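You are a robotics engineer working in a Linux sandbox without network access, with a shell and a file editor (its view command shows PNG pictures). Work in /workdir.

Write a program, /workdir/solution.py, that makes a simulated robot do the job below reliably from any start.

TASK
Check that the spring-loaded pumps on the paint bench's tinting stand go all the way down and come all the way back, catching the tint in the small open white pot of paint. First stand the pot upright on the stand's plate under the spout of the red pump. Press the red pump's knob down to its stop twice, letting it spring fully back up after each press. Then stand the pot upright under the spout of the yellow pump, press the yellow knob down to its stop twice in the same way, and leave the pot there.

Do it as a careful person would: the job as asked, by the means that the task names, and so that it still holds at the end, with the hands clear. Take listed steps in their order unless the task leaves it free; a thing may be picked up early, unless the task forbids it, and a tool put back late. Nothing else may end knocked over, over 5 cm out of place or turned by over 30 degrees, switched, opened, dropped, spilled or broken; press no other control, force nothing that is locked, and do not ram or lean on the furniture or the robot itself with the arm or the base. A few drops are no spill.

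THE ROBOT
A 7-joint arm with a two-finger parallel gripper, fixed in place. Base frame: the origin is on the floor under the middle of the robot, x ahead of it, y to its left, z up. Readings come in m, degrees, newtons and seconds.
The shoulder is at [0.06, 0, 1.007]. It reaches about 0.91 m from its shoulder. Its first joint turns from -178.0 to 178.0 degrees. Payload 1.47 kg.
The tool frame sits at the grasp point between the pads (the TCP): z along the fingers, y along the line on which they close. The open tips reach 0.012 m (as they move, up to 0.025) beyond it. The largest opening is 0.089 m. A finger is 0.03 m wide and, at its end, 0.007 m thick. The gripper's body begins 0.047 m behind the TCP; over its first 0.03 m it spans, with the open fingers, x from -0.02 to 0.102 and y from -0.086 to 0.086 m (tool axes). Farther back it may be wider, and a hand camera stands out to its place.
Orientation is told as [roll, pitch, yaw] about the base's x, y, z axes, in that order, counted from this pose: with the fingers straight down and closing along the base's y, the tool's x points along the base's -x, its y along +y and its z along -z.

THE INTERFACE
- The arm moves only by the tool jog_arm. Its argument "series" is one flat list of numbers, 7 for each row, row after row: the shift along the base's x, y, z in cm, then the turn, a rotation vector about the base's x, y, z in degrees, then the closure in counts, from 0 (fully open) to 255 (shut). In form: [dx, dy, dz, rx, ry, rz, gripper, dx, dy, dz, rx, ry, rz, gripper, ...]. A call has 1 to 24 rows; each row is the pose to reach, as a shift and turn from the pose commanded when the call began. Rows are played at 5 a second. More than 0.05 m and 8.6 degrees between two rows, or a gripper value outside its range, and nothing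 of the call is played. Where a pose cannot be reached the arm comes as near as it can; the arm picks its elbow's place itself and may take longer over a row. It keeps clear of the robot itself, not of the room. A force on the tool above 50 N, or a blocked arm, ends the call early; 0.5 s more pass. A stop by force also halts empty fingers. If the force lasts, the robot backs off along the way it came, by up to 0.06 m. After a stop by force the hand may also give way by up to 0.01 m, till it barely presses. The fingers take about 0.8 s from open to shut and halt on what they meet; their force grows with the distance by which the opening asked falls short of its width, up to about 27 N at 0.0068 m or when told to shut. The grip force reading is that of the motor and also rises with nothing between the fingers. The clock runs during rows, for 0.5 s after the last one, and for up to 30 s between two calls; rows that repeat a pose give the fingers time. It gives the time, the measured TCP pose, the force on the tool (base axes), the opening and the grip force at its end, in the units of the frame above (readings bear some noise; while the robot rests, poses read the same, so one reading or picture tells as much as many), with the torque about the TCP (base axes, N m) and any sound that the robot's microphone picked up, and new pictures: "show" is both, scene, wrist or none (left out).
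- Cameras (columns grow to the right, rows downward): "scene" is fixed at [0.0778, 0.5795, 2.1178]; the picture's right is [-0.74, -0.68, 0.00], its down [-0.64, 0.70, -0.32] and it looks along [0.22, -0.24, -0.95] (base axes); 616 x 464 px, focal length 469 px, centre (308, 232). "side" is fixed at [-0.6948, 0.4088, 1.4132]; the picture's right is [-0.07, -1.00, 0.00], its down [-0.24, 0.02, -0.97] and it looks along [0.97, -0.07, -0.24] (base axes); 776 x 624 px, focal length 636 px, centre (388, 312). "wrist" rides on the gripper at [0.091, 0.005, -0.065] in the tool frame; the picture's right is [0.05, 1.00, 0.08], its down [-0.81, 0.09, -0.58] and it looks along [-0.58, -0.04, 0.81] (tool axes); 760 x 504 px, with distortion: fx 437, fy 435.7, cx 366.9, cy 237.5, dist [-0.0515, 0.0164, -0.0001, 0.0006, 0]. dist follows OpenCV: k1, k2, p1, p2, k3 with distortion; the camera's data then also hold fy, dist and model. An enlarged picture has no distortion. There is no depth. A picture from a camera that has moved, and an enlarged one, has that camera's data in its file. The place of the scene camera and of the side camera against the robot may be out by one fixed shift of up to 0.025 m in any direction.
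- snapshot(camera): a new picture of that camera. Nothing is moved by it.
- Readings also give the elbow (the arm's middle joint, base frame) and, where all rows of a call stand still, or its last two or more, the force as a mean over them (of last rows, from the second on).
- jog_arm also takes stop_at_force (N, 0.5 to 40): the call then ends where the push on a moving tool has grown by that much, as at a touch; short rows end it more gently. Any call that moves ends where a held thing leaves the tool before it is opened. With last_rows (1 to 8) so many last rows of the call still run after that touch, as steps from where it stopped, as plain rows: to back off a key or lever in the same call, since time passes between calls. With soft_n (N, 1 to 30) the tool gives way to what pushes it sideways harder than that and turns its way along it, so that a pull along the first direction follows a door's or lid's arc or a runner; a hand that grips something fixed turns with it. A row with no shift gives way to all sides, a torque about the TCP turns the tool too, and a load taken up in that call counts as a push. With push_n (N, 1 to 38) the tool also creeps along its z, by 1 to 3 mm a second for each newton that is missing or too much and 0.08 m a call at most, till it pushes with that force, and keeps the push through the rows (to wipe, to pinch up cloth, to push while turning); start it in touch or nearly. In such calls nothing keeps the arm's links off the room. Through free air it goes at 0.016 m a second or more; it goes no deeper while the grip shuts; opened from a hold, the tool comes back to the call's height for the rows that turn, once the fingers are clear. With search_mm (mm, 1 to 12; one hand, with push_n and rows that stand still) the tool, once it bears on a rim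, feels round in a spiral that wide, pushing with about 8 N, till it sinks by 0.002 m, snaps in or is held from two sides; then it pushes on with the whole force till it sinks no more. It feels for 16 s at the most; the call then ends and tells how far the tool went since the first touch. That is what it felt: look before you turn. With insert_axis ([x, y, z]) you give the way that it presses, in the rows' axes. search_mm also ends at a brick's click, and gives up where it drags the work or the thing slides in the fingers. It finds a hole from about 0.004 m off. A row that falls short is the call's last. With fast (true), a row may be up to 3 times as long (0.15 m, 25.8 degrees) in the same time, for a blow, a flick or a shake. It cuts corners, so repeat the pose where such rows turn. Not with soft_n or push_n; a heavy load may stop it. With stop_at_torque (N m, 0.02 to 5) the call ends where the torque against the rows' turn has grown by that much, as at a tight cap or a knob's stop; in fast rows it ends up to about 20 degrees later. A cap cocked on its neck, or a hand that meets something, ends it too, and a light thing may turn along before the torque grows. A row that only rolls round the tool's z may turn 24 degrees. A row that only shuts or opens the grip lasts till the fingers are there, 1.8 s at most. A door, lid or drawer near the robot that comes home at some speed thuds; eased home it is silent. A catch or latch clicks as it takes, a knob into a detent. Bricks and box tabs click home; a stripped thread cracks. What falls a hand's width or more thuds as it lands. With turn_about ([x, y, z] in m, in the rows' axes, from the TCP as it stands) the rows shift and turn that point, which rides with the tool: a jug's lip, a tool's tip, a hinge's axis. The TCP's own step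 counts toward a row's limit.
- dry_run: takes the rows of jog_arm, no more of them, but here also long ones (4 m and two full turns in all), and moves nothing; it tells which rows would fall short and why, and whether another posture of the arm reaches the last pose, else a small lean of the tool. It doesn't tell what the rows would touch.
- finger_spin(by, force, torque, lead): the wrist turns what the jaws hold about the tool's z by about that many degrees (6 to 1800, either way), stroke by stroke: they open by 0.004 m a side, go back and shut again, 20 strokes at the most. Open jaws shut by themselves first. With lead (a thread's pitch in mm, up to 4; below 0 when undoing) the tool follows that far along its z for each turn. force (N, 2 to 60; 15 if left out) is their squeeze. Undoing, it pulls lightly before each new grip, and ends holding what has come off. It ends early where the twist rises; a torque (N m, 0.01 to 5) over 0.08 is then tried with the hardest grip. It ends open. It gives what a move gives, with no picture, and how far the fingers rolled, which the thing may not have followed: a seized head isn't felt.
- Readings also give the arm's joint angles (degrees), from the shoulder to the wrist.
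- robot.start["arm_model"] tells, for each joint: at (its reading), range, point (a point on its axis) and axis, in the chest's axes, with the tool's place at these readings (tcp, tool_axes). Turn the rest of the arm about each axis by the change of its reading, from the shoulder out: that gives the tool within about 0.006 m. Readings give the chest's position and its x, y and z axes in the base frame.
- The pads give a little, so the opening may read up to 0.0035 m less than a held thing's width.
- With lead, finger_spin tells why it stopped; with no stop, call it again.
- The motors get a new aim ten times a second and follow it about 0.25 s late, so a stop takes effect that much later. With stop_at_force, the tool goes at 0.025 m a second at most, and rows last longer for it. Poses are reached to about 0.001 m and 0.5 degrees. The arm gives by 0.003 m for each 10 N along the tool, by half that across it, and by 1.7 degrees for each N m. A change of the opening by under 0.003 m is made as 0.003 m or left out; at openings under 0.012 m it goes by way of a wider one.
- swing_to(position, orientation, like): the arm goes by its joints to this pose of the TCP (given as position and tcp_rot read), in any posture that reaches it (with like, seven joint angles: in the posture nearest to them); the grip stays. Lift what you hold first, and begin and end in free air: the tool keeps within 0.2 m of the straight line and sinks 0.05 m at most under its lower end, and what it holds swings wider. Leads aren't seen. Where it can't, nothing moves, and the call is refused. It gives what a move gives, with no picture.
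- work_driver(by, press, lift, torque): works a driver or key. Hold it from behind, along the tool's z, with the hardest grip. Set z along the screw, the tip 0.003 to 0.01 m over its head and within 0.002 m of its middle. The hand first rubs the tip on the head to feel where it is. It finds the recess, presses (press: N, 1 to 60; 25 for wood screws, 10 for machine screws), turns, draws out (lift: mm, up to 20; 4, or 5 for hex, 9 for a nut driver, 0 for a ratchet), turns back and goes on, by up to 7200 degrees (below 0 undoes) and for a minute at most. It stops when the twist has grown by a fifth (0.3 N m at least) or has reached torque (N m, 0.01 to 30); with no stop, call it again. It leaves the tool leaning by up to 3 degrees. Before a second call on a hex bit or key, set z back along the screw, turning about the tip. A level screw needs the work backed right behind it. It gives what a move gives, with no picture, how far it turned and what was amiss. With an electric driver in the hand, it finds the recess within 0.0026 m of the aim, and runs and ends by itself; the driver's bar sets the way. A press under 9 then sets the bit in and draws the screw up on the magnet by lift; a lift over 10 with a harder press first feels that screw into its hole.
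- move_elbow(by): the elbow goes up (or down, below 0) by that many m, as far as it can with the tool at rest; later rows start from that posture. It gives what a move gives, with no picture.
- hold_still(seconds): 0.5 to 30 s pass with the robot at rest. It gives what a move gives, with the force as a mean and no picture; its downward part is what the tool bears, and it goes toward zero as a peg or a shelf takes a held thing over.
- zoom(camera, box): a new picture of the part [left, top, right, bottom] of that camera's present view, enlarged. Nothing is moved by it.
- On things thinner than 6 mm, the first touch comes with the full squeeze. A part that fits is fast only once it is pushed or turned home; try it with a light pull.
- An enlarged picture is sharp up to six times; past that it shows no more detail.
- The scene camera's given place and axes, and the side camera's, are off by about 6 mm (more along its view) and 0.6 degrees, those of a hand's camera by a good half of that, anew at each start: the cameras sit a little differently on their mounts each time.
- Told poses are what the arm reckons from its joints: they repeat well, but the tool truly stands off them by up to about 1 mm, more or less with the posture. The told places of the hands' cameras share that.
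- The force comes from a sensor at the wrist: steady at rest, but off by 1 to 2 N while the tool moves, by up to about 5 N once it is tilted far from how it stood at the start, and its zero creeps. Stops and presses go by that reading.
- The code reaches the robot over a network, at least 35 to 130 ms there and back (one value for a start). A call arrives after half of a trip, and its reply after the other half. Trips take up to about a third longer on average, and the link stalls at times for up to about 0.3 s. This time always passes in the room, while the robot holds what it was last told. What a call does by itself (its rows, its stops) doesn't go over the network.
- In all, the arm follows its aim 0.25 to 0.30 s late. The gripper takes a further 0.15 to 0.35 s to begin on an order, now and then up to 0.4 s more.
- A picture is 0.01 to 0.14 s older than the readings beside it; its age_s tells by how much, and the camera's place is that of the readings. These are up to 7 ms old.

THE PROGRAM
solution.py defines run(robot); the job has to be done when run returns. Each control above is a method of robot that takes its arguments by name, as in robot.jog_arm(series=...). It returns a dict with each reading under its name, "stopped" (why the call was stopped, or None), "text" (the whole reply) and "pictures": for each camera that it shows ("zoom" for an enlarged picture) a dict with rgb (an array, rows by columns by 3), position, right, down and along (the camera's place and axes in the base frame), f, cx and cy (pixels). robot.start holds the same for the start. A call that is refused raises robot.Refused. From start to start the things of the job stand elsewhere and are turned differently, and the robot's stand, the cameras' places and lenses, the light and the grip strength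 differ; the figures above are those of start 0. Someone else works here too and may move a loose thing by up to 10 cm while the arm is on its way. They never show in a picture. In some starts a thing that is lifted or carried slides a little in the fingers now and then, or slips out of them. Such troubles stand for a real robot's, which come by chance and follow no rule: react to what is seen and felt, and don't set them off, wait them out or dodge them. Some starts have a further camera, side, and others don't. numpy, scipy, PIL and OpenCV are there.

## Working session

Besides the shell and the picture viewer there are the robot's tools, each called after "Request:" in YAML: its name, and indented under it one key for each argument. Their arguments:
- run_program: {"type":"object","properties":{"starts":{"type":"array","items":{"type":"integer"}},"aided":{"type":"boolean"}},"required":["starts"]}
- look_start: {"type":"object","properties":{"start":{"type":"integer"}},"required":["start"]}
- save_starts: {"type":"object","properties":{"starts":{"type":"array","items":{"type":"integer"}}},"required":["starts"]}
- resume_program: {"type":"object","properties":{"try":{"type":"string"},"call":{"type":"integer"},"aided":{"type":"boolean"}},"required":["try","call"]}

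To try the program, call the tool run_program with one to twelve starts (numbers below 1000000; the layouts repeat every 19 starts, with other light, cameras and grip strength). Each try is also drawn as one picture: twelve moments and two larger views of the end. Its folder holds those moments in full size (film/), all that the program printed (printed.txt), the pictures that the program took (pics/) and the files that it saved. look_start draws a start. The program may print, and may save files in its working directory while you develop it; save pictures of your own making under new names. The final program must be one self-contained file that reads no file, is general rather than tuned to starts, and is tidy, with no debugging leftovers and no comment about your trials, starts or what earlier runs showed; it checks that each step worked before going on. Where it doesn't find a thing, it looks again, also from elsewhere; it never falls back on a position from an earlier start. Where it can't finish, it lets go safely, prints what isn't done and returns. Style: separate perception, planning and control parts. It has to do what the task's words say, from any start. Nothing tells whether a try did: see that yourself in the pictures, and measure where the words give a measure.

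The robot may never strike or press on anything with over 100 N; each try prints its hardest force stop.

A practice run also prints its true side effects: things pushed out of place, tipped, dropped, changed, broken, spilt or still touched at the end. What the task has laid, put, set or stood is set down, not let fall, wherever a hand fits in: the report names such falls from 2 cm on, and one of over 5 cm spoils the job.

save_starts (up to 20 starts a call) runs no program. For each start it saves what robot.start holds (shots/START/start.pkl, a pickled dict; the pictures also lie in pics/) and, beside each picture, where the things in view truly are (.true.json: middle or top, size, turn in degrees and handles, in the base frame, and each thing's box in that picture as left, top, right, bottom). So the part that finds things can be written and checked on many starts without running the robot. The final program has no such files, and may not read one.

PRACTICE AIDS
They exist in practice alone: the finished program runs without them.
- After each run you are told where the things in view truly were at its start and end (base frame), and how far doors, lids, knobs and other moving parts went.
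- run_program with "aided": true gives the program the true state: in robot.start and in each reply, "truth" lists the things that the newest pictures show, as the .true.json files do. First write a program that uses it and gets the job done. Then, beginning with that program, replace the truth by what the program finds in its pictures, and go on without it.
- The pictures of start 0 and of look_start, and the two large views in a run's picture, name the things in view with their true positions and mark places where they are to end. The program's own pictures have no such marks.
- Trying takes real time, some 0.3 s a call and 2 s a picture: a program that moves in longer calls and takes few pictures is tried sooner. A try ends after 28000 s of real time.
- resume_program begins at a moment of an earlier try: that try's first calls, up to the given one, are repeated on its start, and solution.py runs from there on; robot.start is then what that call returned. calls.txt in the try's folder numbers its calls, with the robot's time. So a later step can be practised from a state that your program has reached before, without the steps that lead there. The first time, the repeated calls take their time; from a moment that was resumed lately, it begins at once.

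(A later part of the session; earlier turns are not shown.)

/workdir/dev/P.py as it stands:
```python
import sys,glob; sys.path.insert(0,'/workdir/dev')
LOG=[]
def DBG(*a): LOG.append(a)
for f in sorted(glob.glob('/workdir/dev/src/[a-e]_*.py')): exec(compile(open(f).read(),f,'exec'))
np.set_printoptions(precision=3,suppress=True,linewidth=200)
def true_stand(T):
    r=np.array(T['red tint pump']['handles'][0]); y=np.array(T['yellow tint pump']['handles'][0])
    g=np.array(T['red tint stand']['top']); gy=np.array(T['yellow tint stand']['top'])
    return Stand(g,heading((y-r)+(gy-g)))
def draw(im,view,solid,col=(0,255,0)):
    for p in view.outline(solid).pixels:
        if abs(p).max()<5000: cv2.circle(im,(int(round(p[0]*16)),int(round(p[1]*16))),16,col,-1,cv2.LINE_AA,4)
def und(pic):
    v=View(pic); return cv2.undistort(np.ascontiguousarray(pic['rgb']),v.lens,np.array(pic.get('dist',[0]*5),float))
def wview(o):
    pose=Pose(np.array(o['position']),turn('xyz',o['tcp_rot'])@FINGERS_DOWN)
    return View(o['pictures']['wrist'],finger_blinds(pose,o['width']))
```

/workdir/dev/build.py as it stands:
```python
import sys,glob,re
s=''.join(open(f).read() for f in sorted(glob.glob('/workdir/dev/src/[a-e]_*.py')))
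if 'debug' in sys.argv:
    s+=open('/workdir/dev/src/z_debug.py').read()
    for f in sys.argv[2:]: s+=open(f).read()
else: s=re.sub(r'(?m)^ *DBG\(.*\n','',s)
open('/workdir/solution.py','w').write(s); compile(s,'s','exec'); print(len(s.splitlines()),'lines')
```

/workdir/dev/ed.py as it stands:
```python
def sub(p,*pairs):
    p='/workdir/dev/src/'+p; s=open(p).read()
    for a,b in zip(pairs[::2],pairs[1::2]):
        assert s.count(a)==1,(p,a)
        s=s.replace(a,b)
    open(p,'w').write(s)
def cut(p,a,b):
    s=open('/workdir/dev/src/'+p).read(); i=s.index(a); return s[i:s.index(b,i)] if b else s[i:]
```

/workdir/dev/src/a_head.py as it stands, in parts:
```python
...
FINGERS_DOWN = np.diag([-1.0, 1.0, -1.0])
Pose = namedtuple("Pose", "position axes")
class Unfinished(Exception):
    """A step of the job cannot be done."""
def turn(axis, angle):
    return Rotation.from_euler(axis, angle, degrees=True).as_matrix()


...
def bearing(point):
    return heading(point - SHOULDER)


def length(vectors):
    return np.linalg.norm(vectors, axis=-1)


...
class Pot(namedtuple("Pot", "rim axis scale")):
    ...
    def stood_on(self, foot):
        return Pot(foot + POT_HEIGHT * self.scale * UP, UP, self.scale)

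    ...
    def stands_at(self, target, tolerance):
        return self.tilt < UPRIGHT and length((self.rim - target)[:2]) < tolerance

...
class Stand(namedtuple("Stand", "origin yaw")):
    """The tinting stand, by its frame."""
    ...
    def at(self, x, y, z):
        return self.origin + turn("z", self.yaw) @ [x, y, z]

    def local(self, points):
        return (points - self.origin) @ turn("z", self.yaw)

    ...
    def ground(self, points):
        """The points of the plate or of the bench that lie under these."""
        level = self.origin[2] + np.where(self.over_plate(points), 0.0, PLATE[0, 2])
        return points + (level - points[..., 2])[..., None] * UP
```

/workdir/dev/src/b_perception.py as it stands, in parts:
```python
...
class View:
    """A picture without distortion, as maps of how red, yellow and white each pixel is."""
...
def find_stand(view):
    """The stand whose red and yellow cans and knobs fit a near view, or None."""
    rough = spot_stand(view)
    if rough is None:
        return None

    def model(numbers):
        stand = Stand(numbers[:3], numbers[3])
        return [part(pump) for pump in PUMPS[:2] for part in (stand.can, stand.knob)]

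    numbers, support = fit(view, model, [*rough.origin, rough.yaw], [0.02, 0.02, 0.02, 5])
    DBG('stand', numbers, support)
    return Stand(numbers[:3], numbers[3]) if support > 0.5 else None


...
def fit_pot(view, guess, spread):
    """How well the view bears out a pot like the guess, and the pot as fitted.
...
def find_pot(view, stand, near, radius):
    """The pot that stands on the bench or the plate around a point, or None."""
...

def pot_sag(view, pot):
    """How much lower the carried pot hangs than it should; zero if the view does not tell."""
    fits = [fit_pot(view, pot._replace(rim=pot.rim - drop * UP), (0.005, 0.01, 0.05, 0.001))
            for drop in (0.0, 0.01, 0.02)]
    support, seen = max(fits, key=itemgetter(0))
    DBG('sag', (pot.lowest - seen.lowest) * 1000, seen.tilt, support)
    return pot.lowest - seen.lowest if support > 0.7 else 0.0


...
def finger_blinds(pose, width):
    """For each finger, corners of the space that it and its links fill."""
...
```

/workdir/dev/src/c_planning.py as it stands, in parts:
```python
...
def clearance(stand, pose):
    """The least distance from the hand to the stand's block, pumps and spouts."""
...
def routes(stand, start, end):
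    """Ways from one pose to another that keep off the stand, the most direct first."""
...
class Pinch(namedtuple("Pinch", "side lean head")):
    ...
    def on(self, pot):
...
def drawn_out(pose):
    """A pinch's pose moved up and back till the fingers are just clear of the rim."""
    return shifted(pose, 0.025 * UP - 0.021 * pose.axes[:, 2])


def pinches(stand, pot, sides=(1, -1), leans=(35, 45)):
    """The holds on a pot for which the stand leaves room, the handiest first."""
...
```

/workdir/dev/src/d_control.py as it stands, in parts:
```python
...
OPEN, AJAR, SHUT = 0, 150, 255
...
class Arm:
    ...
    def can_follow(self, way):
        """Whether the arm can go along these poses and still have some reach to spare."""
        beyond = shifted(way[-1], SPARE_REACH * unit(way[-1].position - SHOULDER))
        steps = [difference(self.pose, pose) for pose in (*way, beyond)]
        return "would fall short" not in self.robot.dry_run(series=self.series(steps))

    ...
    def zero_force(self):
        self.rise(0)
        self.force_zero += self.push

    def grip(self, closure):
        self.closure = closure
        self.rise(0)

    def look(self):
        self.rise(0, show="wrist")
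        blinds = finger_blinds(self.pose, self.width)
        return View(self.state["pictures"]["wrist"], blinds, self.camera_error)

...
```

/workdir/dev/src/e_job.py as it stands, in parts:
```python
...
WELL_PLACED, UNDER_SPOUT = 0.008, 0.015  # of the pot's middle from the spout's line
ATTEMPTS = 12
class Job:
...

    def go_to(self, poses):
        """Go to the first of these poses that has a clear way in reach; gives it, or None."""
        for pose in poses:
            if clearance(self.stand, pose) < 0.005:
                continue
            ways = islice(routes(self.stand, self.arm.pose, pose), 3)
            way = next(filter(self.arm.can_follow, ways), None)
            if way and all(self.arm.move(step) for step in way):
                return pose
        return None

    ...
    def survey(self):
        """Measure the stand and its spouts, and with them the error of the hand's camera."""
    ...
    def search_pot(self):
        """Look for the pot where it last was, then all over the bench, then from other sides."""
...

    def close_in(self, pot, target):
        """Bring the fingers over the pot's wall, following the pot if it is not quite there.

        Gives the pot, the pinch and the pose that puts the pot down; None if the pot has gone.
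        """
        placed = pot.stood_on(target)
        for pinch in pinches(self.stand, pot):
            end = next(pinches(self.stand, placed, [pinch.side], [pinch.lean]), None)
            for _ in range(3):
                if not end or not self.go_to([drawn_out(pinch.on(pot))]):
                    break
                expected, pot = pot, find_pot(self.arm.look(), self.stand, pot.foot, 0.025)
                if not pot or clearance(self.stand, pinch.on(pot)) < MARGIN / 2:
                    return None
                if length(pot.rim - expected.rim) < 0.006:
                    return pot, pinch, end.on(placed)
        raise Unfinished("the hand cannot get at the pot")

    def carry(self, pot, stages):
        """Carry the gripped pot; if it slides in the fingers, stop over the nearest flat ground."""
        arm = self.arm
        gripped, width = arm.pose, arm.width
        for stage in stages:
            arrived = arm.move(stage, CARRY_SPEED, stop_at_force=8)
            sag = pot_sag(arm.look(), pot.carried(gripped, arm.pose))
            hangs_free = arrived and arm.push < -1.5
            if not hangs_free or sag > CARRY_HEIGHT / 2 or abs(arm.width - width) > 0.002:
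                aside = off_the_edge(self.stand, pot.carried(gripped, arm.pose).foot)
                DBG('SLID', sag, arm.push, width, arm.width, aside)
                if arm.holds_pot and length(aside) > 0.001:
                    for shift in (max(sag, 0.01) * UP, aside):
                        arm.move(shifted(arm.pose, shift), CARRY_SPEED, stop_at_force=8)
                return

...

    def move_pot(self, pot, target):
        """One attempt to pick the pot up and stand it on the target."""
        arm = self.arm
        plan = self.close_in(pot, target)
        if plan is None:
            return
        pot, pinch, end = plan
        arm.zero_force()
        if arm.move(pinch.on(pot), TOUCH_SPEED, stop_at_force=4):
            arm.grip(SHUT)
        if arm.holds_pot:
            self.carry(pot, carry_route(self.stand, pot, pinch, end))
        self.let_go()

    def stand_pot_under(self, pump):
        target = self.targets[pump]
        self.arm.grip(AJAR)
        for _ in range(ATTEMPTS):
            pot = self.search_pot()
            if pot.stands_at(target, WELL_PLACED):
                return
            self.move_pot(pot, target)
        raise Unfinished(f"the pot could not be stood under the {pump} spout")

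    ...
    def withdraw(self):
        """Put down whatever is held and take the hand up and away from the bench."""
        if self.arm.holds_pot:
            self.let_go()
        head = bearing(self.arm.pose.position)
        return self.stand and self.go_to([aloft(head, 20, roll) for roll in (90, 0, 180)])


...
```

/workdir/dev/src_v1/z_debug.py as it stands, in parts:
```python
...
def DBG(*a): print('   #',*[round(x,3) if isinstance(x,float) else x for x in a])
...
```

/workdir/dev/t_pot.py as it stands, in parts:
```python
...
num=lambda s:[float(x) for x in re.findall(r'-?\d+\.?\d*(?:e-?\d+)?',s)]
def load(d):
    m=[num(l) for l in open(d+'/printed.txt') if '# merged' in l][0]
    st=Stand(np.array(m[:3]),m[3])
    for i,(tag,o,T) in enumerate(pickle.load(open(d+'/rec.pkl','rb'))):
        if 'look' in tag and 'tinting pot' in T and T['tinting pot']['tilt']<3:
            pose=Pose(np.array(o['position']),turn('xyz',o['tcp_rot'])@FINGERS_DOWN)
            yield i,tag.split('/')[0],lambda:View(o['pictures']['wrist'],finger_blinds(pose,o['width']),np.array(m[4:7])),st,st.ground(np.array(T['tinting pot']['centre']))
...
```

```bash
cd /workdir; for r in 018_start2 018_start16; do grep -h "TEST\|# stand\|# pot\|SLID\|STOP\|search_pot/look\|move_pot/grip\|Error\|Unfin" runs/$r/printed.txt | grep -v "set_down/move" | sed -E 's/ \[[^]]*\] F \[[^]]*\] T \[[^]]*\]//; s/ q \[[^]]*\]//; s/ \[(-?0.0, )+-?0.0\] *//' | cut -c1-130; done
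```

```text
   # stand [  0.3046   0.4184   0.8833 -41.6254] 0.812
   # stand [  0.3048   0.4181   0.8833 -41.8557] 0.791
   # stand [  0.3081   0.4182   0.8893 -41.5825] 0.883
   # stand [  0.3085   0.4239   0.8907 -41.8573] 0.93
TEST wrong place 0
27 search_pot/look/rise 52.7 w 0.0364 pot [0.13, 0.518, 0.917] 0
   # pot [0.1305 0.52   0.9616] 0.021 1.0 1.0 0
   # pot [0.1799 0.576  0.9703] 0.011 1.003 0.151 0
TEST wrong place -40
33 search_pot/look/rise 62.8 w 0.0364 pot [0.13, 0.518, 0.917] 0
   # pot [0.1306 0.5199 0.9615] 0.027 0.999 1.0 0
   # pot [0.2259 0.5468 0.9636] 0.006 1.0 0.284 0
TEST edge -0.105 -0.02
39 search_pot/look/rise 72.7 w 0.0364 pot [0.13, 0.518, 0.917] 0
   # pot [0.1309 0.52   0.9615] 0.032 0.999 1.0 0
   # pot [0.1308 0.5189 0.9616] 0.07 1.0 1.0 0
45 move_pot/grip/rise 86.0 w 0.0088 pot [0.133, 0.518, 0.917] 1
TEST recover
66 search_pot/look/rise 123.7 w 0.0364 pot [0.204, 0.483, 0.926] 18
   # pot [0.1955 0.4939 0.9668] 16.976 1.01 1.0 0
   # pot [0.1965 0.4914 0.9634] 14.292 1.001 0.618 0
72 search_pot/look/rise 132.3 w 0.0364 pot [0.204, 0.483, 0.926] 18
   # pot [0.1956 0.4941 0.9669] 17.202 1.01 1.0 0
   # pot [0.1951 0.4922 0.9681] 16.795 1.003 0.99 0
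78 move_pot/grip/rise 145.1 w 0.0092 pot [0.205, 0.482, 0.927] 15
100 search_pot/look/rise 185.0 w 0.0368 pot [0.305, 0.418, 0.932] 0
   # pot [0.3064 0.4196 0.9769] 0.033 1.0 0.988 0
TEST edge 0.02 -0.125
103 search_pot/look/rise 187.8 w 0.0368 pot [0.305, 0.418, 0.932] 0
   # pot [0.3061 0.4198 0.9764] 0.041 0.998 0.963 0
   # pot [0.3061 0.4187 0.9769] 0.066 1.0 1.0 0
109 move_pot/grip/rise 200.9 w 0.0088 pot [0.307, 0.416, 0.932] 0
TEST recover
132 search_pot/look/rise 242.1 w 0.0364 pot [0.241, 0.307, 0.924] 13
   # pot [0.236  0.301  0.9662] 14.078 1.01 1.0 0
   # pot [0.2351 0.2997 0.9677] 13.925 1.002 0.994 0
138 move_pot/grip/rise 254.7 w 0.0096 pot [0.242, 0.306, 0.924] 14
160 search_pot/look/rise 296.0 w 0.0372 pot [0.307, 0.42, 0.932] 0
   # pot [0.3088 0.4217 0.9768] 0.033 0.999 0.988 0
TEST edge -0.085 -0.095
163 search_pot/look/rise 298.8 w 0.0372 pot [0.307, 0.42, 0.932] 0
   # pot [0.3088 0.4218 0.9765] 0.035 0.999 0.955 0
   # pot [0.3087 0.4208 0.9768] 0.06 1.0 1.0 0
169 move_pot/grip/rise 311.9 w 0.0096 pot [0.309, 0.419, 0.932] 1
TEST recover
192 search_pot/look/rise 352.4 w 0.0372 pot [0.172, 0.393, 0.927] 21
   # pot [0.163  0.3828 0.9673] 21.987 1.011 1.0 0
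   # pot [0.1898 0.4079 0.9778] 0.026 1.0 0.454 0
198 search_pot/look/rise 360.8 w 0.0372 pot [0.172, 0.393, 0.927] 21
   # pot [0.1607 0.381  0.9697] 21.98 0.998 1.0 0
   # pot [0.1937 0.4087 0.9748] 6.884 1.0 0.466 0
204 search_pot/look/rise 369.0 w 0.0372 pot [0.172, 0.393, 0.927] 21
   # pot [0.1631 0.3831 0.9671] 21.926 1.011 1.0 0
   # pot [0.1831 0.3994 0.9732] 6.016 1.0 0.513 0
210 search_pot/look/rise 377.4 w 0.0372 pot [0.172, 0.393, 0.927] 21
   # pot [0.1631 0.3831 0.967 ] 21.848 1.011 1.0 0
   # pot [0.1817 0.3979 0.9744] 5.029 1.001 0.507 0
216 search_pot/look/rise 385.6 w 0.0372 pot [0.172, 0.393, 0.927] 21
   # pot [0.1633 0.383  0.9671] 21.892 1.011 1.0 0
   # pot [0.1955 0.4102 0.9752] 5.936 1.001 0.487 0
222 search_pot/look/rise 393.9 w 0.0372 pot [0.172, 0.393, 0.927] 21
   # pot [0.1612 0.3812 0.9695] 21.814 0.999 1.0 0
   # pot [0.1833 0.3991 0.9746] 6.457 1.0 0.527 0
228 search_pot/look/rise 402.2 w 0.0372 pot [0.172, 0.393, 0.927] 21
   # pot [0.163  0.383  0.9669] 21.81 1.011 1.0 0
   # pot [0.1864 0.4031 0.9707] 9.091 1.0 0.497 0
234 search_pot/look/rise 410.5 w 0.0372 pot [0.172, 0.393, 0.927] 21
   # pot [0.1613 0.3812 0.9694] 21.788 0.999 1.0 0
   # pot [0.1708 0.3874 0.9786] 4.591 1.001 0.472 0
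240 search_pot/look/rise 418.8 w 0.0372 pot [0.172, 0.393, 0.927] 21
   # pot [0.1633 0.3832 0.9671] 21.926 1.011 1.0 0
   # pot [0.1751 0.3914 0.9769] 3.338 1.001 0.486 0
246 search_pot/look/rise 427.1 w 0.0372 pot [0.172, 0.393, 0.927] 21
   # pot [0.1634 0.383  0.9673] 21.828 1.011 1.0 0
   # pot [0.1831 0.3991 0.9731] 5.965 1.001 0.496 0
252 search_pot/look/rise 435.3 w 0.0372 pot [0.172, 0.393, 0.927] 21
   # pot [0.1612 0.3809 0.9698] 22.022 0.999 1.0 0
   # pot [0.1957 0.4111 0.9749] 7.383 1.0 0.498 0
258 search_pot/look/rise 443.6 w 0.0372 pot [0.172, 0.393, 0.927] 21
   # pot [0.163  0.3828 0.9669] 21.962 1.011 1.0 0
   # pot [0.1845 0.4003 0.9727] 6.726 1.0 0.517 0
    raise Unfinished(f"the pot could not be stood under the {pump} spout")
<run_path>.Unfinished: the pot could not be stood under the red spout
   # stand [   0.5034   -0.2101    0.8793 -102.8996] 0.167
   # stand [   0.4908   -0.2873    0.8924 -131.1416] 0.797
   # stand [   0.4919   -0.2889    0.8913 -131.2213] 0.78
   # stand [   0.4925   -0.2879    0.8946 -131.2766] 0.918
   # stand [   0.496    -0.2886    0.8959 -131.3514] 0.844
TEST wrong place 0
33 search_pot/look/rise 70.7 w 0.0365 pot [0.614, -0.025, 0.92] 0
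   # pot [ 0.6133 -0.0259  0.9663] 0.041 0.999 0.985 0
   # pot [ 0.6862 -0.0695  0.9752] 0.008 1.003 0.118 0
TEST wrong place -40
39 search_pot/look/rise 81.0 w 0.0365 pot [0.614, -0.025, 0.92] 0
   # pot [ 0.6132 -0.0257  0.9663] 0.046 0.999 0.99 0
   # pot [ 0.6433 -0.1138  0.9656] 0.006 0.999 0.149 0
TEST edge -0.105 -0.02
45 search_pot/look/rise 91.2 w 0.0365 pot [0.614, -0.025, 0.92] 0
   # pot [ 0.6129 -0.0256  0.9663] 0.037 0.999 1.0 0
   # pot [ 0.6123 -0.0259  0.9658] 0.089 1.0 0.917 0
51 move_pot/grip/rise 104.8 w 0.0087 pot [0.613, -0.028, 0.92] 0
TEST recover
76 search_pot/look/rise 152.9 w 0.0365 pot [0.557, -0.187, 0.929] 17
   # pot [ 0.5655 -0.1779  0.9715] 16.853 1.011 1.0 0
   # pot [ 0.5512 -0.1969  0.9737] 0.014 0.999 0.34 0
82 search_pot/look/rise 161.8 w 0.0365 pot [0.557, -0.187, 0.929] 17
   # pot [ 0.5655 -0.1783  0.9714] 17.022 1.011 1.0 0
   # pot [ 0.5623 -0.1904  0.9741] 9.738 1.003 0.38 0
88 search_pot/look/rise 170.5 w 0.0365 pot [0.557, -0.187, 0.929] 17
   # pot [ 0.5651 -0.178   0.9714] 17.041 1.011 1.0 0
   # pot [ 0.5608 -0.1901  0.9739] 8.94 1.003 0.423 0
94 search_pot/look/rise 179.3 w 0.0365 pot [0.557, -0.187, 0.929] 17
   # pot [ 0.5652 -0.1784  0.9716] 16.883 1.011 1.0 0
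   # pot [ 0.5558 -0.1919  0.9739] 5.022 0.999 0.413 0
100 search_pot/look/rise 188.0 w 0.0365 pot [0.557, -0.187, 0.929] 17
   # pot [ 0.5656 -0.1783  0.9713] 17.045 1.011 1.0 0
   # pot [ 0.5513 -0.197   0.9737] 0.028 0.999 0.332 0
106 search_pot/look/rise 196.7 w 0.0365 pot [0.557, -0.187, 0.929] 17
   # pot [ 0.5651 -0.1782  0.9716] 16.928 1.011 1.0 0
   # pot [ 0.5638 -0.1881  0.9744] 11.407 1.003 0.484 0
112 search_pot/look/rise 205.7 w 0.0365 pot [0.557, -0.187, 0.929] 17
   # pot [ 0.565  -0.1782  0.9716] 16.932 1.011 1.0 0
   # pot [ 0.5718 -0.1873  0.9753] 16.98 1.003 0.544 0
118 search_pot/look/rise 214.6 w 0.0365 pot [0.557, -0.187, 0.929] 17
   # pot [ 0.5651 -0.1781  0.9716] 16.893 1.011 1.0 0
   # pot [ 0.5703 -0.1877  0.9756] 15.455 1.003 0.467 0
124 search_pot/look/rise 223.4 w 0.0365 pot [0.557, -0.187, 0.929] 17
   # pot [ 0.5653 -0.1784  0.9716] 16.887 1.012 1.0 0
   # pot [ 0.5682 -0.1886  0.969 ] 8.59 1.001 0.375 0
130 search_pot/look/rise 232.2 w 0.0365 pot [0.557, -0.187, 0.929] 17
   # pot [ 0.5651 -0.1784  0.9717] 16.913 1.011 1.0 0
   # pot [ 0.562  -0.1908  0.9742] 9.156 1.003 0.406 0
136 search_pot/look/rise 240.8 w 0.0365 pot [0.557, -0.187, 0.929] 17
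   # pot [ 0.5654 -0.1783  0.9714] 17.018 1.011 1.0 0
   # pot [ 0.5593 -0.1919  0.974 ] 7.134 1.003 0.387 0
142 search_pot/look/rise 249.7 w 0.0365 pot [0.557, -0.187, 0.929] 17
   # pot [ 0.5652 -0.178   0.9716] 16.898 1.011 1.0 0
   # pot [ 0.5541 -0.1924  0.9738] 4.0 0.999 0.466 0
    raise Unfinished(f"the pot could not be stood under the {pump} spout")
<run_path>.Unfinished: the pot could not be stood under the red spout
```

```bash
cd /workdir/dev; cat > t_conf.py <<'E'
from t_pot import *
def one(d):
    rng=np.random.default_rng(0); out=[]
    m=[num(l) for l in open(d+'/printed.txt') if '# merged' in l][0]; st=Stand(np.array(m[:3]),m[3]); pot=None
    rec=pickle.load(open(d+'/rec.pkl','rb'))
    for i,(tag,o,T) in enumerate(rec):
        if not(tag.startswith('close_in') or (tag.startswith('search_pot') and i+1<len(rec) and rec[i+1][0].startswith('close_in'))): continue
        pose=Pose(np.array(o['position']),turn('xyz',o['tcp_rot'])@FINGERS_DOWN)
        v=View(o['pictures']['wrist'],finger_blinds(pose,o['width']),np.array(m[4:7]))
        if tag.startswith('search'): pot=find_pot(v,st,st.ground(np.array(T['tinting pot']['centre'])),.04); continue
        if pot is None: continue
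        for off in (0,.008,.012,.02,.035,.06):
            e=pot._replace(rim=pot.rim+turn('z',rng.uniform(0,360))@[off,0,0])
            s,p=fit_pot(v,e,(.005,.003,.01,.005))
            out.append((off,s,length(p.rim-e.rim)*1000,length(p.rim-pot.rim)*1000,pot.tilt))
    return out
R=np.array(sum(Pool(2).map(one,sorted(sum([glob.glob(f'/workdir/runs/{a}*') for a in sys.argv[1:]],[]))),[]))
np.set_printoptions(precision=2)
for off in np.unique(R[:,0]):
    r=R[R[:,0]==off]; near=r[r[:,2]<8]
    print(off,len(r),'sup',np.sort(r[:,1])[:6] if off==0 else np.sort(near[:,1])[::-1][:6],'shift',np.sort(r[:,2])[-4:],'accepted err',np.sort(near[near[:,1]>.6][:,3])[-4:])
E
OMP_NUM_THREADS=1 python t_conf.py 010 011 014 017 018
```

```text
0.0 105 sup [0.16 0.17 0.17 0.24 0.81 0.81] shift [2.56 2.66 2.69 2.96] accepted err [2.56 2.66 2.69 2.96]
0.008 105 sup [1. 1. 1. 1. 1. 1.] shift [11.36 11.55 12.44 13.24] accepted err [5.97 6.81 7.6  8.96]
0.012 105 sup [0.72 0.72 0.7  0.7  0.67 0.67] shift [13.63 14.36 14.42 20.23] accepted err [ 6.39  7.83  8.84 13.28]
0.02 105 sup [0.66 0.64 0.62 0.62 0.6  0.58] shift [20.29 20.3  20.56 20.58] accepted err [12.67 15.46 17.66 18.11]
0.035 105 sup [0.52 0.5  0.48 0.46 0.44 0.44] shift [17.33 18.57 19.28 20.62] accepted err []
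0.06 105 sup [0.39 0.36 0.31 0.25 0.23 0.23] shift [13.39 14.43 16.91 18.62] accepted err []
```

```bash
cd /workdir/dev; python - <<'E'
from ed import *
sub('b_perception.py','def pot_sag','''def confirm_pot(view, pot):
    """The pot as a close view shows it, or None if it is no longer where it was."""
    support, seen = fit_pot(view, pot, (0.005, 0.003, 0.01, 0.005))
    DBG('pot', seen.rim - pot.rim, seen.tilt, seen.scale, support, 1)
    return seen if support > 0.7 and length(seen.rim - pot.rim) < 0.006 else None


def pot_sag''','numbers[3]) if support > 0.5 else','numbers[3]) if support > 0.6 else')
sub('e_job.py',cut('e_job.py','    def close_in','    def carry'),'''    def close_in(self, pot, target, skip):
        """Bring the fingers over the pot's wall, passing over the first few holds.

        Gives the pinch and the pose in which that pinch puts the pot on the target.
        """
        placed = pot.stood_on(target)
        holds = list(pinches(self.stand, pot))
        for pinch in holds[skip:] + holds[:skip]:
            end = next(pinches(self.stand, placed, [pinch.side], [pinch.lean]), None)
            if end and self.go_to([drawn_out(pinch.on(pot))], then=[pinch.on(pot)]):
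                DBG('pinch', pinch.side, pinch.lean, pinch.head - bearing(pot.rim))
                return pinch, end.on(placed)
        raise Unfinished("the hand cannot get at the pot")

''',cut('e_job.py','    def move_pot','        arm.zero_force()'),'''    def move_pot(self, pot, target, skip):
        """One attempt to pick the pot up and stand it on the target."""
        arm = self.arm
        pinch, end = self.close_in(pot, target, skip)
        pot = confirm_pot(arm.look(), pot)
        if pot is None:
            return
''',cut('e_job.py','        for _ in range(ATTEMPTS)','        raise Unfinished(f"the pot could not'),'''        tried = []
        while len(tried) < ATTEMPTS:
            pot = self.search_pot()
            if pot.stands_at(target, WELL_PLACED if len(tried) < 6 else UNDER_SPOUT):
                return
            in_vain = sum(length(pot.rim - rim) < 0.004 for rim in tried)
            self.move_pot(pot, target, skip=in_vain // 2)
            tried.append(pot.rim)
''',cut('e_job.py','    def go_to','            if way and'),'''    def go_to(self, poses, then=()):
        """Go to the first of these poses that has a clear way in reach; gives it, or None.

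        Poses that are to follow then have to be in reach as well.
        """
        for pose in poses:
            if clearance(self.stand, pose) < 0.005:
                continue
            ways = islice(routes(self.stand, self.arm.pose, pose), 3)
            way = next((way for way in ways if self.arm.can_follow([*way, *then])), None)
''')
E
cat > x_rec.py <<'E'


def _run(robot):
    job=Job(robot); arm=job.arm
    job.survey(); st=job.stand; arm.grip(AJAR)
    p=st.local(job.search_pot().rim)
    if p[0]>-.1: tests=[(0.03,-0.18,-.015),(-.085,-.095,0)]
    elif p[0]<-.4: tests=[(-.47,-.185,-.015),(-.105,-.02,0)]
    else: tests=[(-.15,.12,-.015),(-.11,.02,0)]
    for t in tests:
        print('TEST',t)
        job.move_pot(job.search_pot(),st.at(*t),0)
        print('TEST recover'); job.pot_place=None
        job.stand_pot_under('red')
    job.withdraw()
    print('Done')
E
cd ..; python dev/build.py debug dev/x_rec.py
```

```text
981 lines
```

Request:
run_program:
  starts: [12,7,3]
  aided: true

```text
start 12: the program ran to its end; ended at 280 s after 145 calls; force stops 0; side effects: none; picture: runs/019_start12/film.png
truly, at the start (base frame, m): tinting pot middle [0.172, 0.323, 0.918], turned 177.0 degrees; red tint stand top [0.328, 0.374, 0.888], turned -48.0 degrees; red tint pump middle [0.412, 0.449, 1.178], slid to -0.0 (shut 0.0, open 0.013); yellow tint stand top [0.441, 0.247, 0.888], turned -48.0 degrees; yellow tint pump middle [0.525, 0.322, 1.178], slid to -0.0 (shut 0.0, open 0.013); black tint pump middle [0.638, 0.195, 1.178], slid to -0.0 (shut 0.0, open 0.013)
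truly, at the end (base frame, m): tinting pot middle [0.328, 0.371, 0.933], turned 167.0 degrees; red tint stand top [0.328, 0.374, 0.888], turned -48.0 degrees; red tint pump middle [0.412, 0.449, 1.178], slid to -0.0 (shut 0.0, open 0.013); yellow tint stand top [0.441, 0.247, 0.888], turned -48.0 degrees; yellow tint pump middle [0.525, 0.322, 1.178], slid to -0.0 (shut 0.0, open 0.013)
truly, parts that move: red tint pump slides from 0 (shut) to 13 (open) mm: -0 at the start, -0 to -0 on the way, -0 at the end; yellow tint pump slides from 0 (shut) to 13 (open) mm: -0 at the start, -0 to -0 on the way, -0 at the end; black tint pump slides from 0 (shut) to 13 (open) mm: -0 at the start, -0 to -0 on the way, -0 at the end
5, -17, 82, -124] pot [0.328, 0.371, 0.933] 0 [-0.0, -0.0, -0.0] 
143 search_pot/look/rise 276.5 [0.2078, 0.2841, 1.1495] F [0.82, -0.19, -0.18] T [0.01, 0.11, 0.02] w 0.0365 q [76, -39, -1, 125, -17, 82, -124] pot [0.328, 0.371, 0.933] 0 [-0.0, -0.0, -0.0] 
   # pot [0.3278 0.3712 0.9788] 0.052 1.0 1.0 0
145 withdraw/go_to/move 279.8 [0.1895, 0.2488, 1.3166] F [0.3, -0.2, 0.1] T [0.01, 0.04, 0.02] w 0.0365 q [65, -35, -1, 93, -1, 101, -88] pot [0.328, 0.371, 0.933] 0 [-0.0, -0.0, -0.0] 
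Done
                                                                                                                                                                                                                                                                                                                                                                                                                                                                                                                                                                                                                                                                                                                                                                                                                                                                                                                                                                                                                                                                                                                                                                                                                                                                                                                                                                                                                                                                                                                                                                                                                                                                                                                                                                                                                                                                                                                                                                                                                                                                                .

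start 7: the program ran to its end; ended at 298 s after 158 calls; force stops 0; side effects: none; picture: runs/019_start7/film.png
truly, at the start (base frame, m): tinting pot middle [0.406, 0.492, 0.935], turned 104.0 degrees; red tint stand top [0.526, 0.06, 0.905], turned -96.0 degrees; red tint pump middle [0.637, 0.048, 1.195], slid to -0.0 (shut 0.0, open 0.013); yellow tint stand top [0.508, -0.109, 0.905], turned -96.0 degrees; yellow tint pump middle [0.62, -0.121, 1.195], slid to -0.0 (shut 0.0, open 0.013); black tint pump middle [0.602, -0.29, 1.195], slid to -0.0 (shut 0.0, open 0.013)
truly, at the end (base frame, m): tinting pot middle [0.526, 0.056, 0.95], turned 34.0 degrees; red tint stand top [0.526, 0.06, 0.905], turned -96.0 degrees; red tint pump middle [0.637, 0.048, 1.195], slid to -0.0 (shut 0.0, open 0.013); yellow tint stand top [0.508, -0.109, 0.905], turned -96.0 degrees; yellow tint pump middle [0.62, -0.121, 1.195], slid to -0.0 (shut 0.0, open 0.013)
truly, parts that move: red tint pump slides from 0 (shut) to 13 (open) mm: -0 at the start, -0 to -0 on the way, -0 at the end; yellow tint pump slides from 0 (shut) to 13 (open) mm: -0 at the start, -0 to -0 on the way, -0 at the end; black tint pump slides from 0 (shut) to 13 (open) mm: -0 at the start, -0 to -0 on the way, -0 at the end; counting scale article dial turns from 0 (shut) to 120 (open) degrees: 0 at the start, 0 to 0 on the way, 0 at the end
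pot [0.526, 0.056, 0.95] 0 [-0.0, -0.0, -0.0, 0.0] 
156 search_pot/look/rise 295.0 [0.3894, 0.0893, 1.1786] F [-0.09, 0.08, 0.08] T [0.0, -0.03, -0.01] w 0.0363 q [44, -34, -10, 116, -23, 88, -119] pot [0.526, 0.056, 0.95] 0 [-0.0, -0.0, -0.0, 0.0] 
   # pot [0.5289 0.0565 0.9967] 0.039 1.001 1.0 0
158 withdraw/go_to/move 298.0 [0.3301, 0.0728, 1.3173] F [-0.3, 0.2, 0.0] T [-0.02, -0.05, -0.04] w 0.0363 q [32, -35, -7, 93, -7, 102, -81] pot [0.526, 0.056, 0.95] 0 [-0.0, -0.0, -0.0, 0.0] 
Done
                                                                                                                                                                                                                                                                                                                                                                                                                                                                                                                                                                                                                                                                                                                                                                                                                                                                                                                                                                                                                                                                                                                                                                                                                                                                                                                                                                                                                                                                                                                                                                                                                                                                                                                                                                                                                                                                                                                                                                              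                                                                                                  .

start 3: the program ran to its end; ended at 267 s after 145 calls; force stops 0; side effects: none; picture: runs/019_start3/film.png
truly, at the start (base frame, m): tinting pot middle [0.61, -0.326, 0.923], turned 131.0 degrees; red tint stand top [0.377, -0.396, 0.893], turned -140.0 degrees; red tint pump middle [0.449, -0.483, 1.183], slid to -0.0 (shut 0.0, open 0.013); yellow tint stand top [0.247, -0.505, 0.893], turned -140.0 degrees; yellow tint pump middle [0.319, -0.592, 1.183], slid to -0.0 (shut 0.0, open 0.013)
truly, at the end (base frame, m): tinting pot middle [0.375, -0.395, 0.938], turned 95.0 degrees; red tint stand top [0.377, -0.396, 0.893], turned -140.0 degrees; red tint pump middle [0.449, -0.483, 1.183], slid to -0.0 (shut 0.0, open 0.013); yellow tint stand top [0.247, -0.505, 0.893], turned -140.0 degrees; yellow tint pump middle [0.319, -0.592, 1.183], slid to -0.0 (shut 0.0, open 0.013)
truly, parts that move: red tint pump slides from 0 (shut) to 13 (open) mm: -0 at the start, -0 to -0 on the way, -0 at the end; yellow tint pump slides from 0 (shut) to 13 (open) mm: -0 at the start, -0 to -0 on the way, -0 at the end; black tint pump slides from 0 (shut) to 13 (open) mm: -0 at the start, -0 to -0 on the way, -0 at the end
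152] pot [0.375, -0.395, 0.938] 0 [-0.0, -0.0, -0.0] 
143 search_pot/look/rise 263.4 [0.3446, -0.2922, 1.1848] F [-0.3, -0.14, -0.04] T [0.05, -0.05, 0.01] w 0.0368 q [86, 32, -142, 108, 10, 79, -152] pot [0.375, -0.395, 0.938] 0 [-0.0, -0.0, -0.0] 
   # pot [ 0.375  -0.3973  0.9827] 0.054 1.0 0.989 0
145 withdraw/go_to/move 266.7 [0.2554, -0.2006, 1.3172] F [-0.3, 0.1, -0.1] T [0.0, -0.05, 0.0] w 0.0368 q [79, 40, -161, 91, 26, 109, -116] pot [0.375, -0.395, 0.938] 0 [-0.0, -0.0, -0.0] 
Done
                                                                                                                                                                                                                                                                                                                                                                                                                                                                                                                                                                                                                                                                                                                                                                                                                                                                                                                                                                                                                                                                                                                                                                                                                                                                                                                                                                                                                                                                                                                                                                                                                                                                                                                                                                                                                                                                                                                                                                              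                                                                                                  .
```

```bash
cd /workdir; cat > dev/rlog.sh <<'E'
for r in /workdir/runs/$1*; do echo $r; grep -h "TEST\|# pinch\|# pot\|SLID\|STOP\|move_pot/grip\|Error\|Unfin\|SHORT" $r/printed.txt | grep -v "set_down/move" | sed -E 's/ \[[^]]*\] F \[[^]]*\] T \[[^]]*\]//; s/ \[(-?0.0, )+-?0.0\] *//; s/would fall short//' | cut -c1-140 | head -${2:-40}; done
E
bash dev/rlog.sh 019
```

```text
/workdir/runs/019_start12
   # pot [0.1719 0.3234 0.9639] 0.046 0.999 1.0 0
TEST (0.03, -0.18, -0.015)
   # pot [0.1725 0.3231 0.9638] 0.024 0.999 1.0 0
   # pinch 1 35 -30.0
   # pot [-0.0003 -0.0012 -0.0006] 0.291 0.999 1.0 1
26 move_pot/grip/rise 51.4 w 0.0092 q [68, -58, 1, 173, -21, 33, -134] pot [0.173, 0.321, 0.919] 1
TEST recover
   # pot [0.0497 0.7417 0.9746] 0.024 1.02 0.142 0
   # pot [0.0124 0.8263 0.9654] 9.877 1.005 0.323 0
   # pot [0.2159 0.2276 0.9639] 0.069 0.999 1.0 0
   # pinch 1 35 -30.0
   # pot [-0.0006 -0.0012 -0.0005] 0.372 0.999 1.0 1
59 move_pot/grip/rise 115.0 w 0.0097 q [68, -88, -8, 180, -32, 60, -128] pot [0.216, 0.225, 0.918] 0
   # pot [0.3289 0.3725 0.9791] 0.041 1.0 1.0 0
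TEST (-0.085, -0.095, 0)
   # pot [0.3284 0.3726 0.979 ] 0.042 0.999 1.0 0
   # pinch 1 35 -30.0
   # pot [-0.0003 -0.001  -0.0004] 0.324 0.999 1.0 1
94 move_pot/grip/rise 181.3 w 0.0092 q [64, -25, -12, 151, -42, 25, -117] pot [0.329, 0.371, 0.934] 1
TEST recover
   # pot [0.1817 0.3493 0.9691] 20.89 1.01 1.0 0
   # pinch 1 35 -30.0
   # pot [-0.0004 -0.0005  0.0009] 20.961 1.011 0.982 1
121 move_pot/grip/rise 234.4 w 0.01 q [49, -55, 14, 179, -56, 3, -101] pot [0.193, 0.357, 0.928] 20
   # pot [0.3278 0.3712 0.9788] 0.052 1.0 1.0 0
/workdir/runs/019_start3
12 dry survey/go_to/can_follow SHORT : row 1, 2 (row 1: the arm is stretched; short by 0.004 m and 3.0 degrees; no clear posture reaches the
13 dry survey/go_to/can_follow SHORT : row 2, 3 (row 2: the arm is stretched; short by 0.006 m and 2.0 degrees; no clear posture reaches the
14 dry survey/go_to/can_follow SHORT : row 2, 3 (row 2: the arm is stretched; short by 0.006 m and 3.0 degrees; no clear posture reaches the
   # pot [ 0.6108 -0.3291  0.9674] 0.021 0.999 0.981 0
TEST (-0.15, 0.12, -0.015)
   # pot [ 0.6113 -0.3278  0.9676] 0.041 1.0 1.0 0
   # pinch 1 35 -30.0
   # pot [ 0.0007 -0.0001  0.0012] 0.257 1.0 1.0 1
30 move_pot/grip/rise 54.4 w 0.0088 q [25, 19, -59, 117, 7, 19, -151] pot [0.612, -0.33, 0.924] 1
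   # SLID 0.013 2.53 0.009 0.006 [-0. -0.  0.]
TEST recover
   # pot [ 0.5862 -0.2934  0.9675] 0.035 1.0 0.982 0
   # pinch 1 35 -30.0
   # pot [0.0017 0.0006 0.0013] 0.183 1.0 0.98 1
50 move_pot/grip/rise 92.5 w 0.0088 q [41, 13, -73, 126, -3, 17, -144] pot [0.588, -0.294, 0.924] 1
   # pot [ 0.3765 -0.3998  0.9825] 0.052 0.999 1.0 0
TEST (-0.11, 0.02, 0)
   # pot [ 0.3764 -0.3997  0.9828] 0.049 1.0 1.0 0
   # pinch 1 35 -30.0
   # pot [ 0.001  -0.0002  0.0012] 0.376 1.0 0.92 1
93 move_pot/grip/rise 170.2 w 0.0088 q [80, 21, -133, 144, 6, 18, -152] pot [0.376, -0.4, 0.939] 1
TEST recover
   # pot [ 0.4918 -0.3343  0.972 ] 16.907 1.011 1.0 0
   # pinch 1 35 -30.0
   # pot [0.0018 0.0008 0.0032] 16.818 1.011 1.0 1
120 move_pot/grip/rise 222.1 w 0.0092 q [66, 28, -103, 135, -6, 22, -141] pot [0.482, -0.341, 0.933] 16
   # pot [ 0.375  -0.3973  0.9827] 0.054 1.0 0.989 0
/workdir/runs/019_start7
   # pot [0.41   0.4936 0.9824] 0.086 1.002 0.954 0
TEST (-0.47, -0.185, -0.015)
   # pot [0.4082 0.4936 0.9828] 0.038 1.001 1.0 0
   # pinch 1 35 -30.0
   # pot [0.0012 0.0003 0.0021] 0.347 1.001 0.977 1
26 move_pot/grip/rise 52.2 w 0.009 q [65, 2, -12, 123, -30, 22, -125] pot [0.409, 0.493, 0.935] 1
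TEST recover
   # pot [0.4784 0.2638 0.9876] 0.004 1.011 0.058 0
   # pot [0.4001 0.5493 0.983 ] 0.046 1.003 0.986 0
   # pinch 1 35 -30.0
   # pot [-0.0001  0.0001  0.0023] 0.418 1.003 0.993 1
52 move_pot/grip/rise 99.8 w 0.009 q [66, 10, -9, 114, -27, 24, -127] pot [0.399, 0.548, 0.935] 0
   # pot [0.5288 0.0573 0.9966] 0.061 1.001 1.0 0
TEST (-0.105, -0.02, 0)
   # pot [0.5285 0.0574 0.9968] 0.077 1.0 1.0 0
   # pinch 1 35 -30.0
   # pot [ 0.0009 -0.0007  0.0019] 0.506 1.0 1.0 1
107 move_pot/grip/rise 203.7 w 0.0094 q [38, -27, -31, 145, -52, 34, -111] pot [0.529, 0.056, 0.95] 1
TEST recover
   # pot [0.5236 0.1907 0.9862] 17.117 1.011 1.0 0
   # pinch 1 35 -30.0
   # pot [0.0012 0.0008 0.0038] 16.905 1.011 1.0 1
134 move_pot/grip/rise 254.7 w 0.009 q [46, -14, -17, 134, -50, 45, -114] pot [0.524, 0.176, 0.944] 16
   # pot [0.5289 0.0565 0.9967] 0.039 1.001 1.0 0
```

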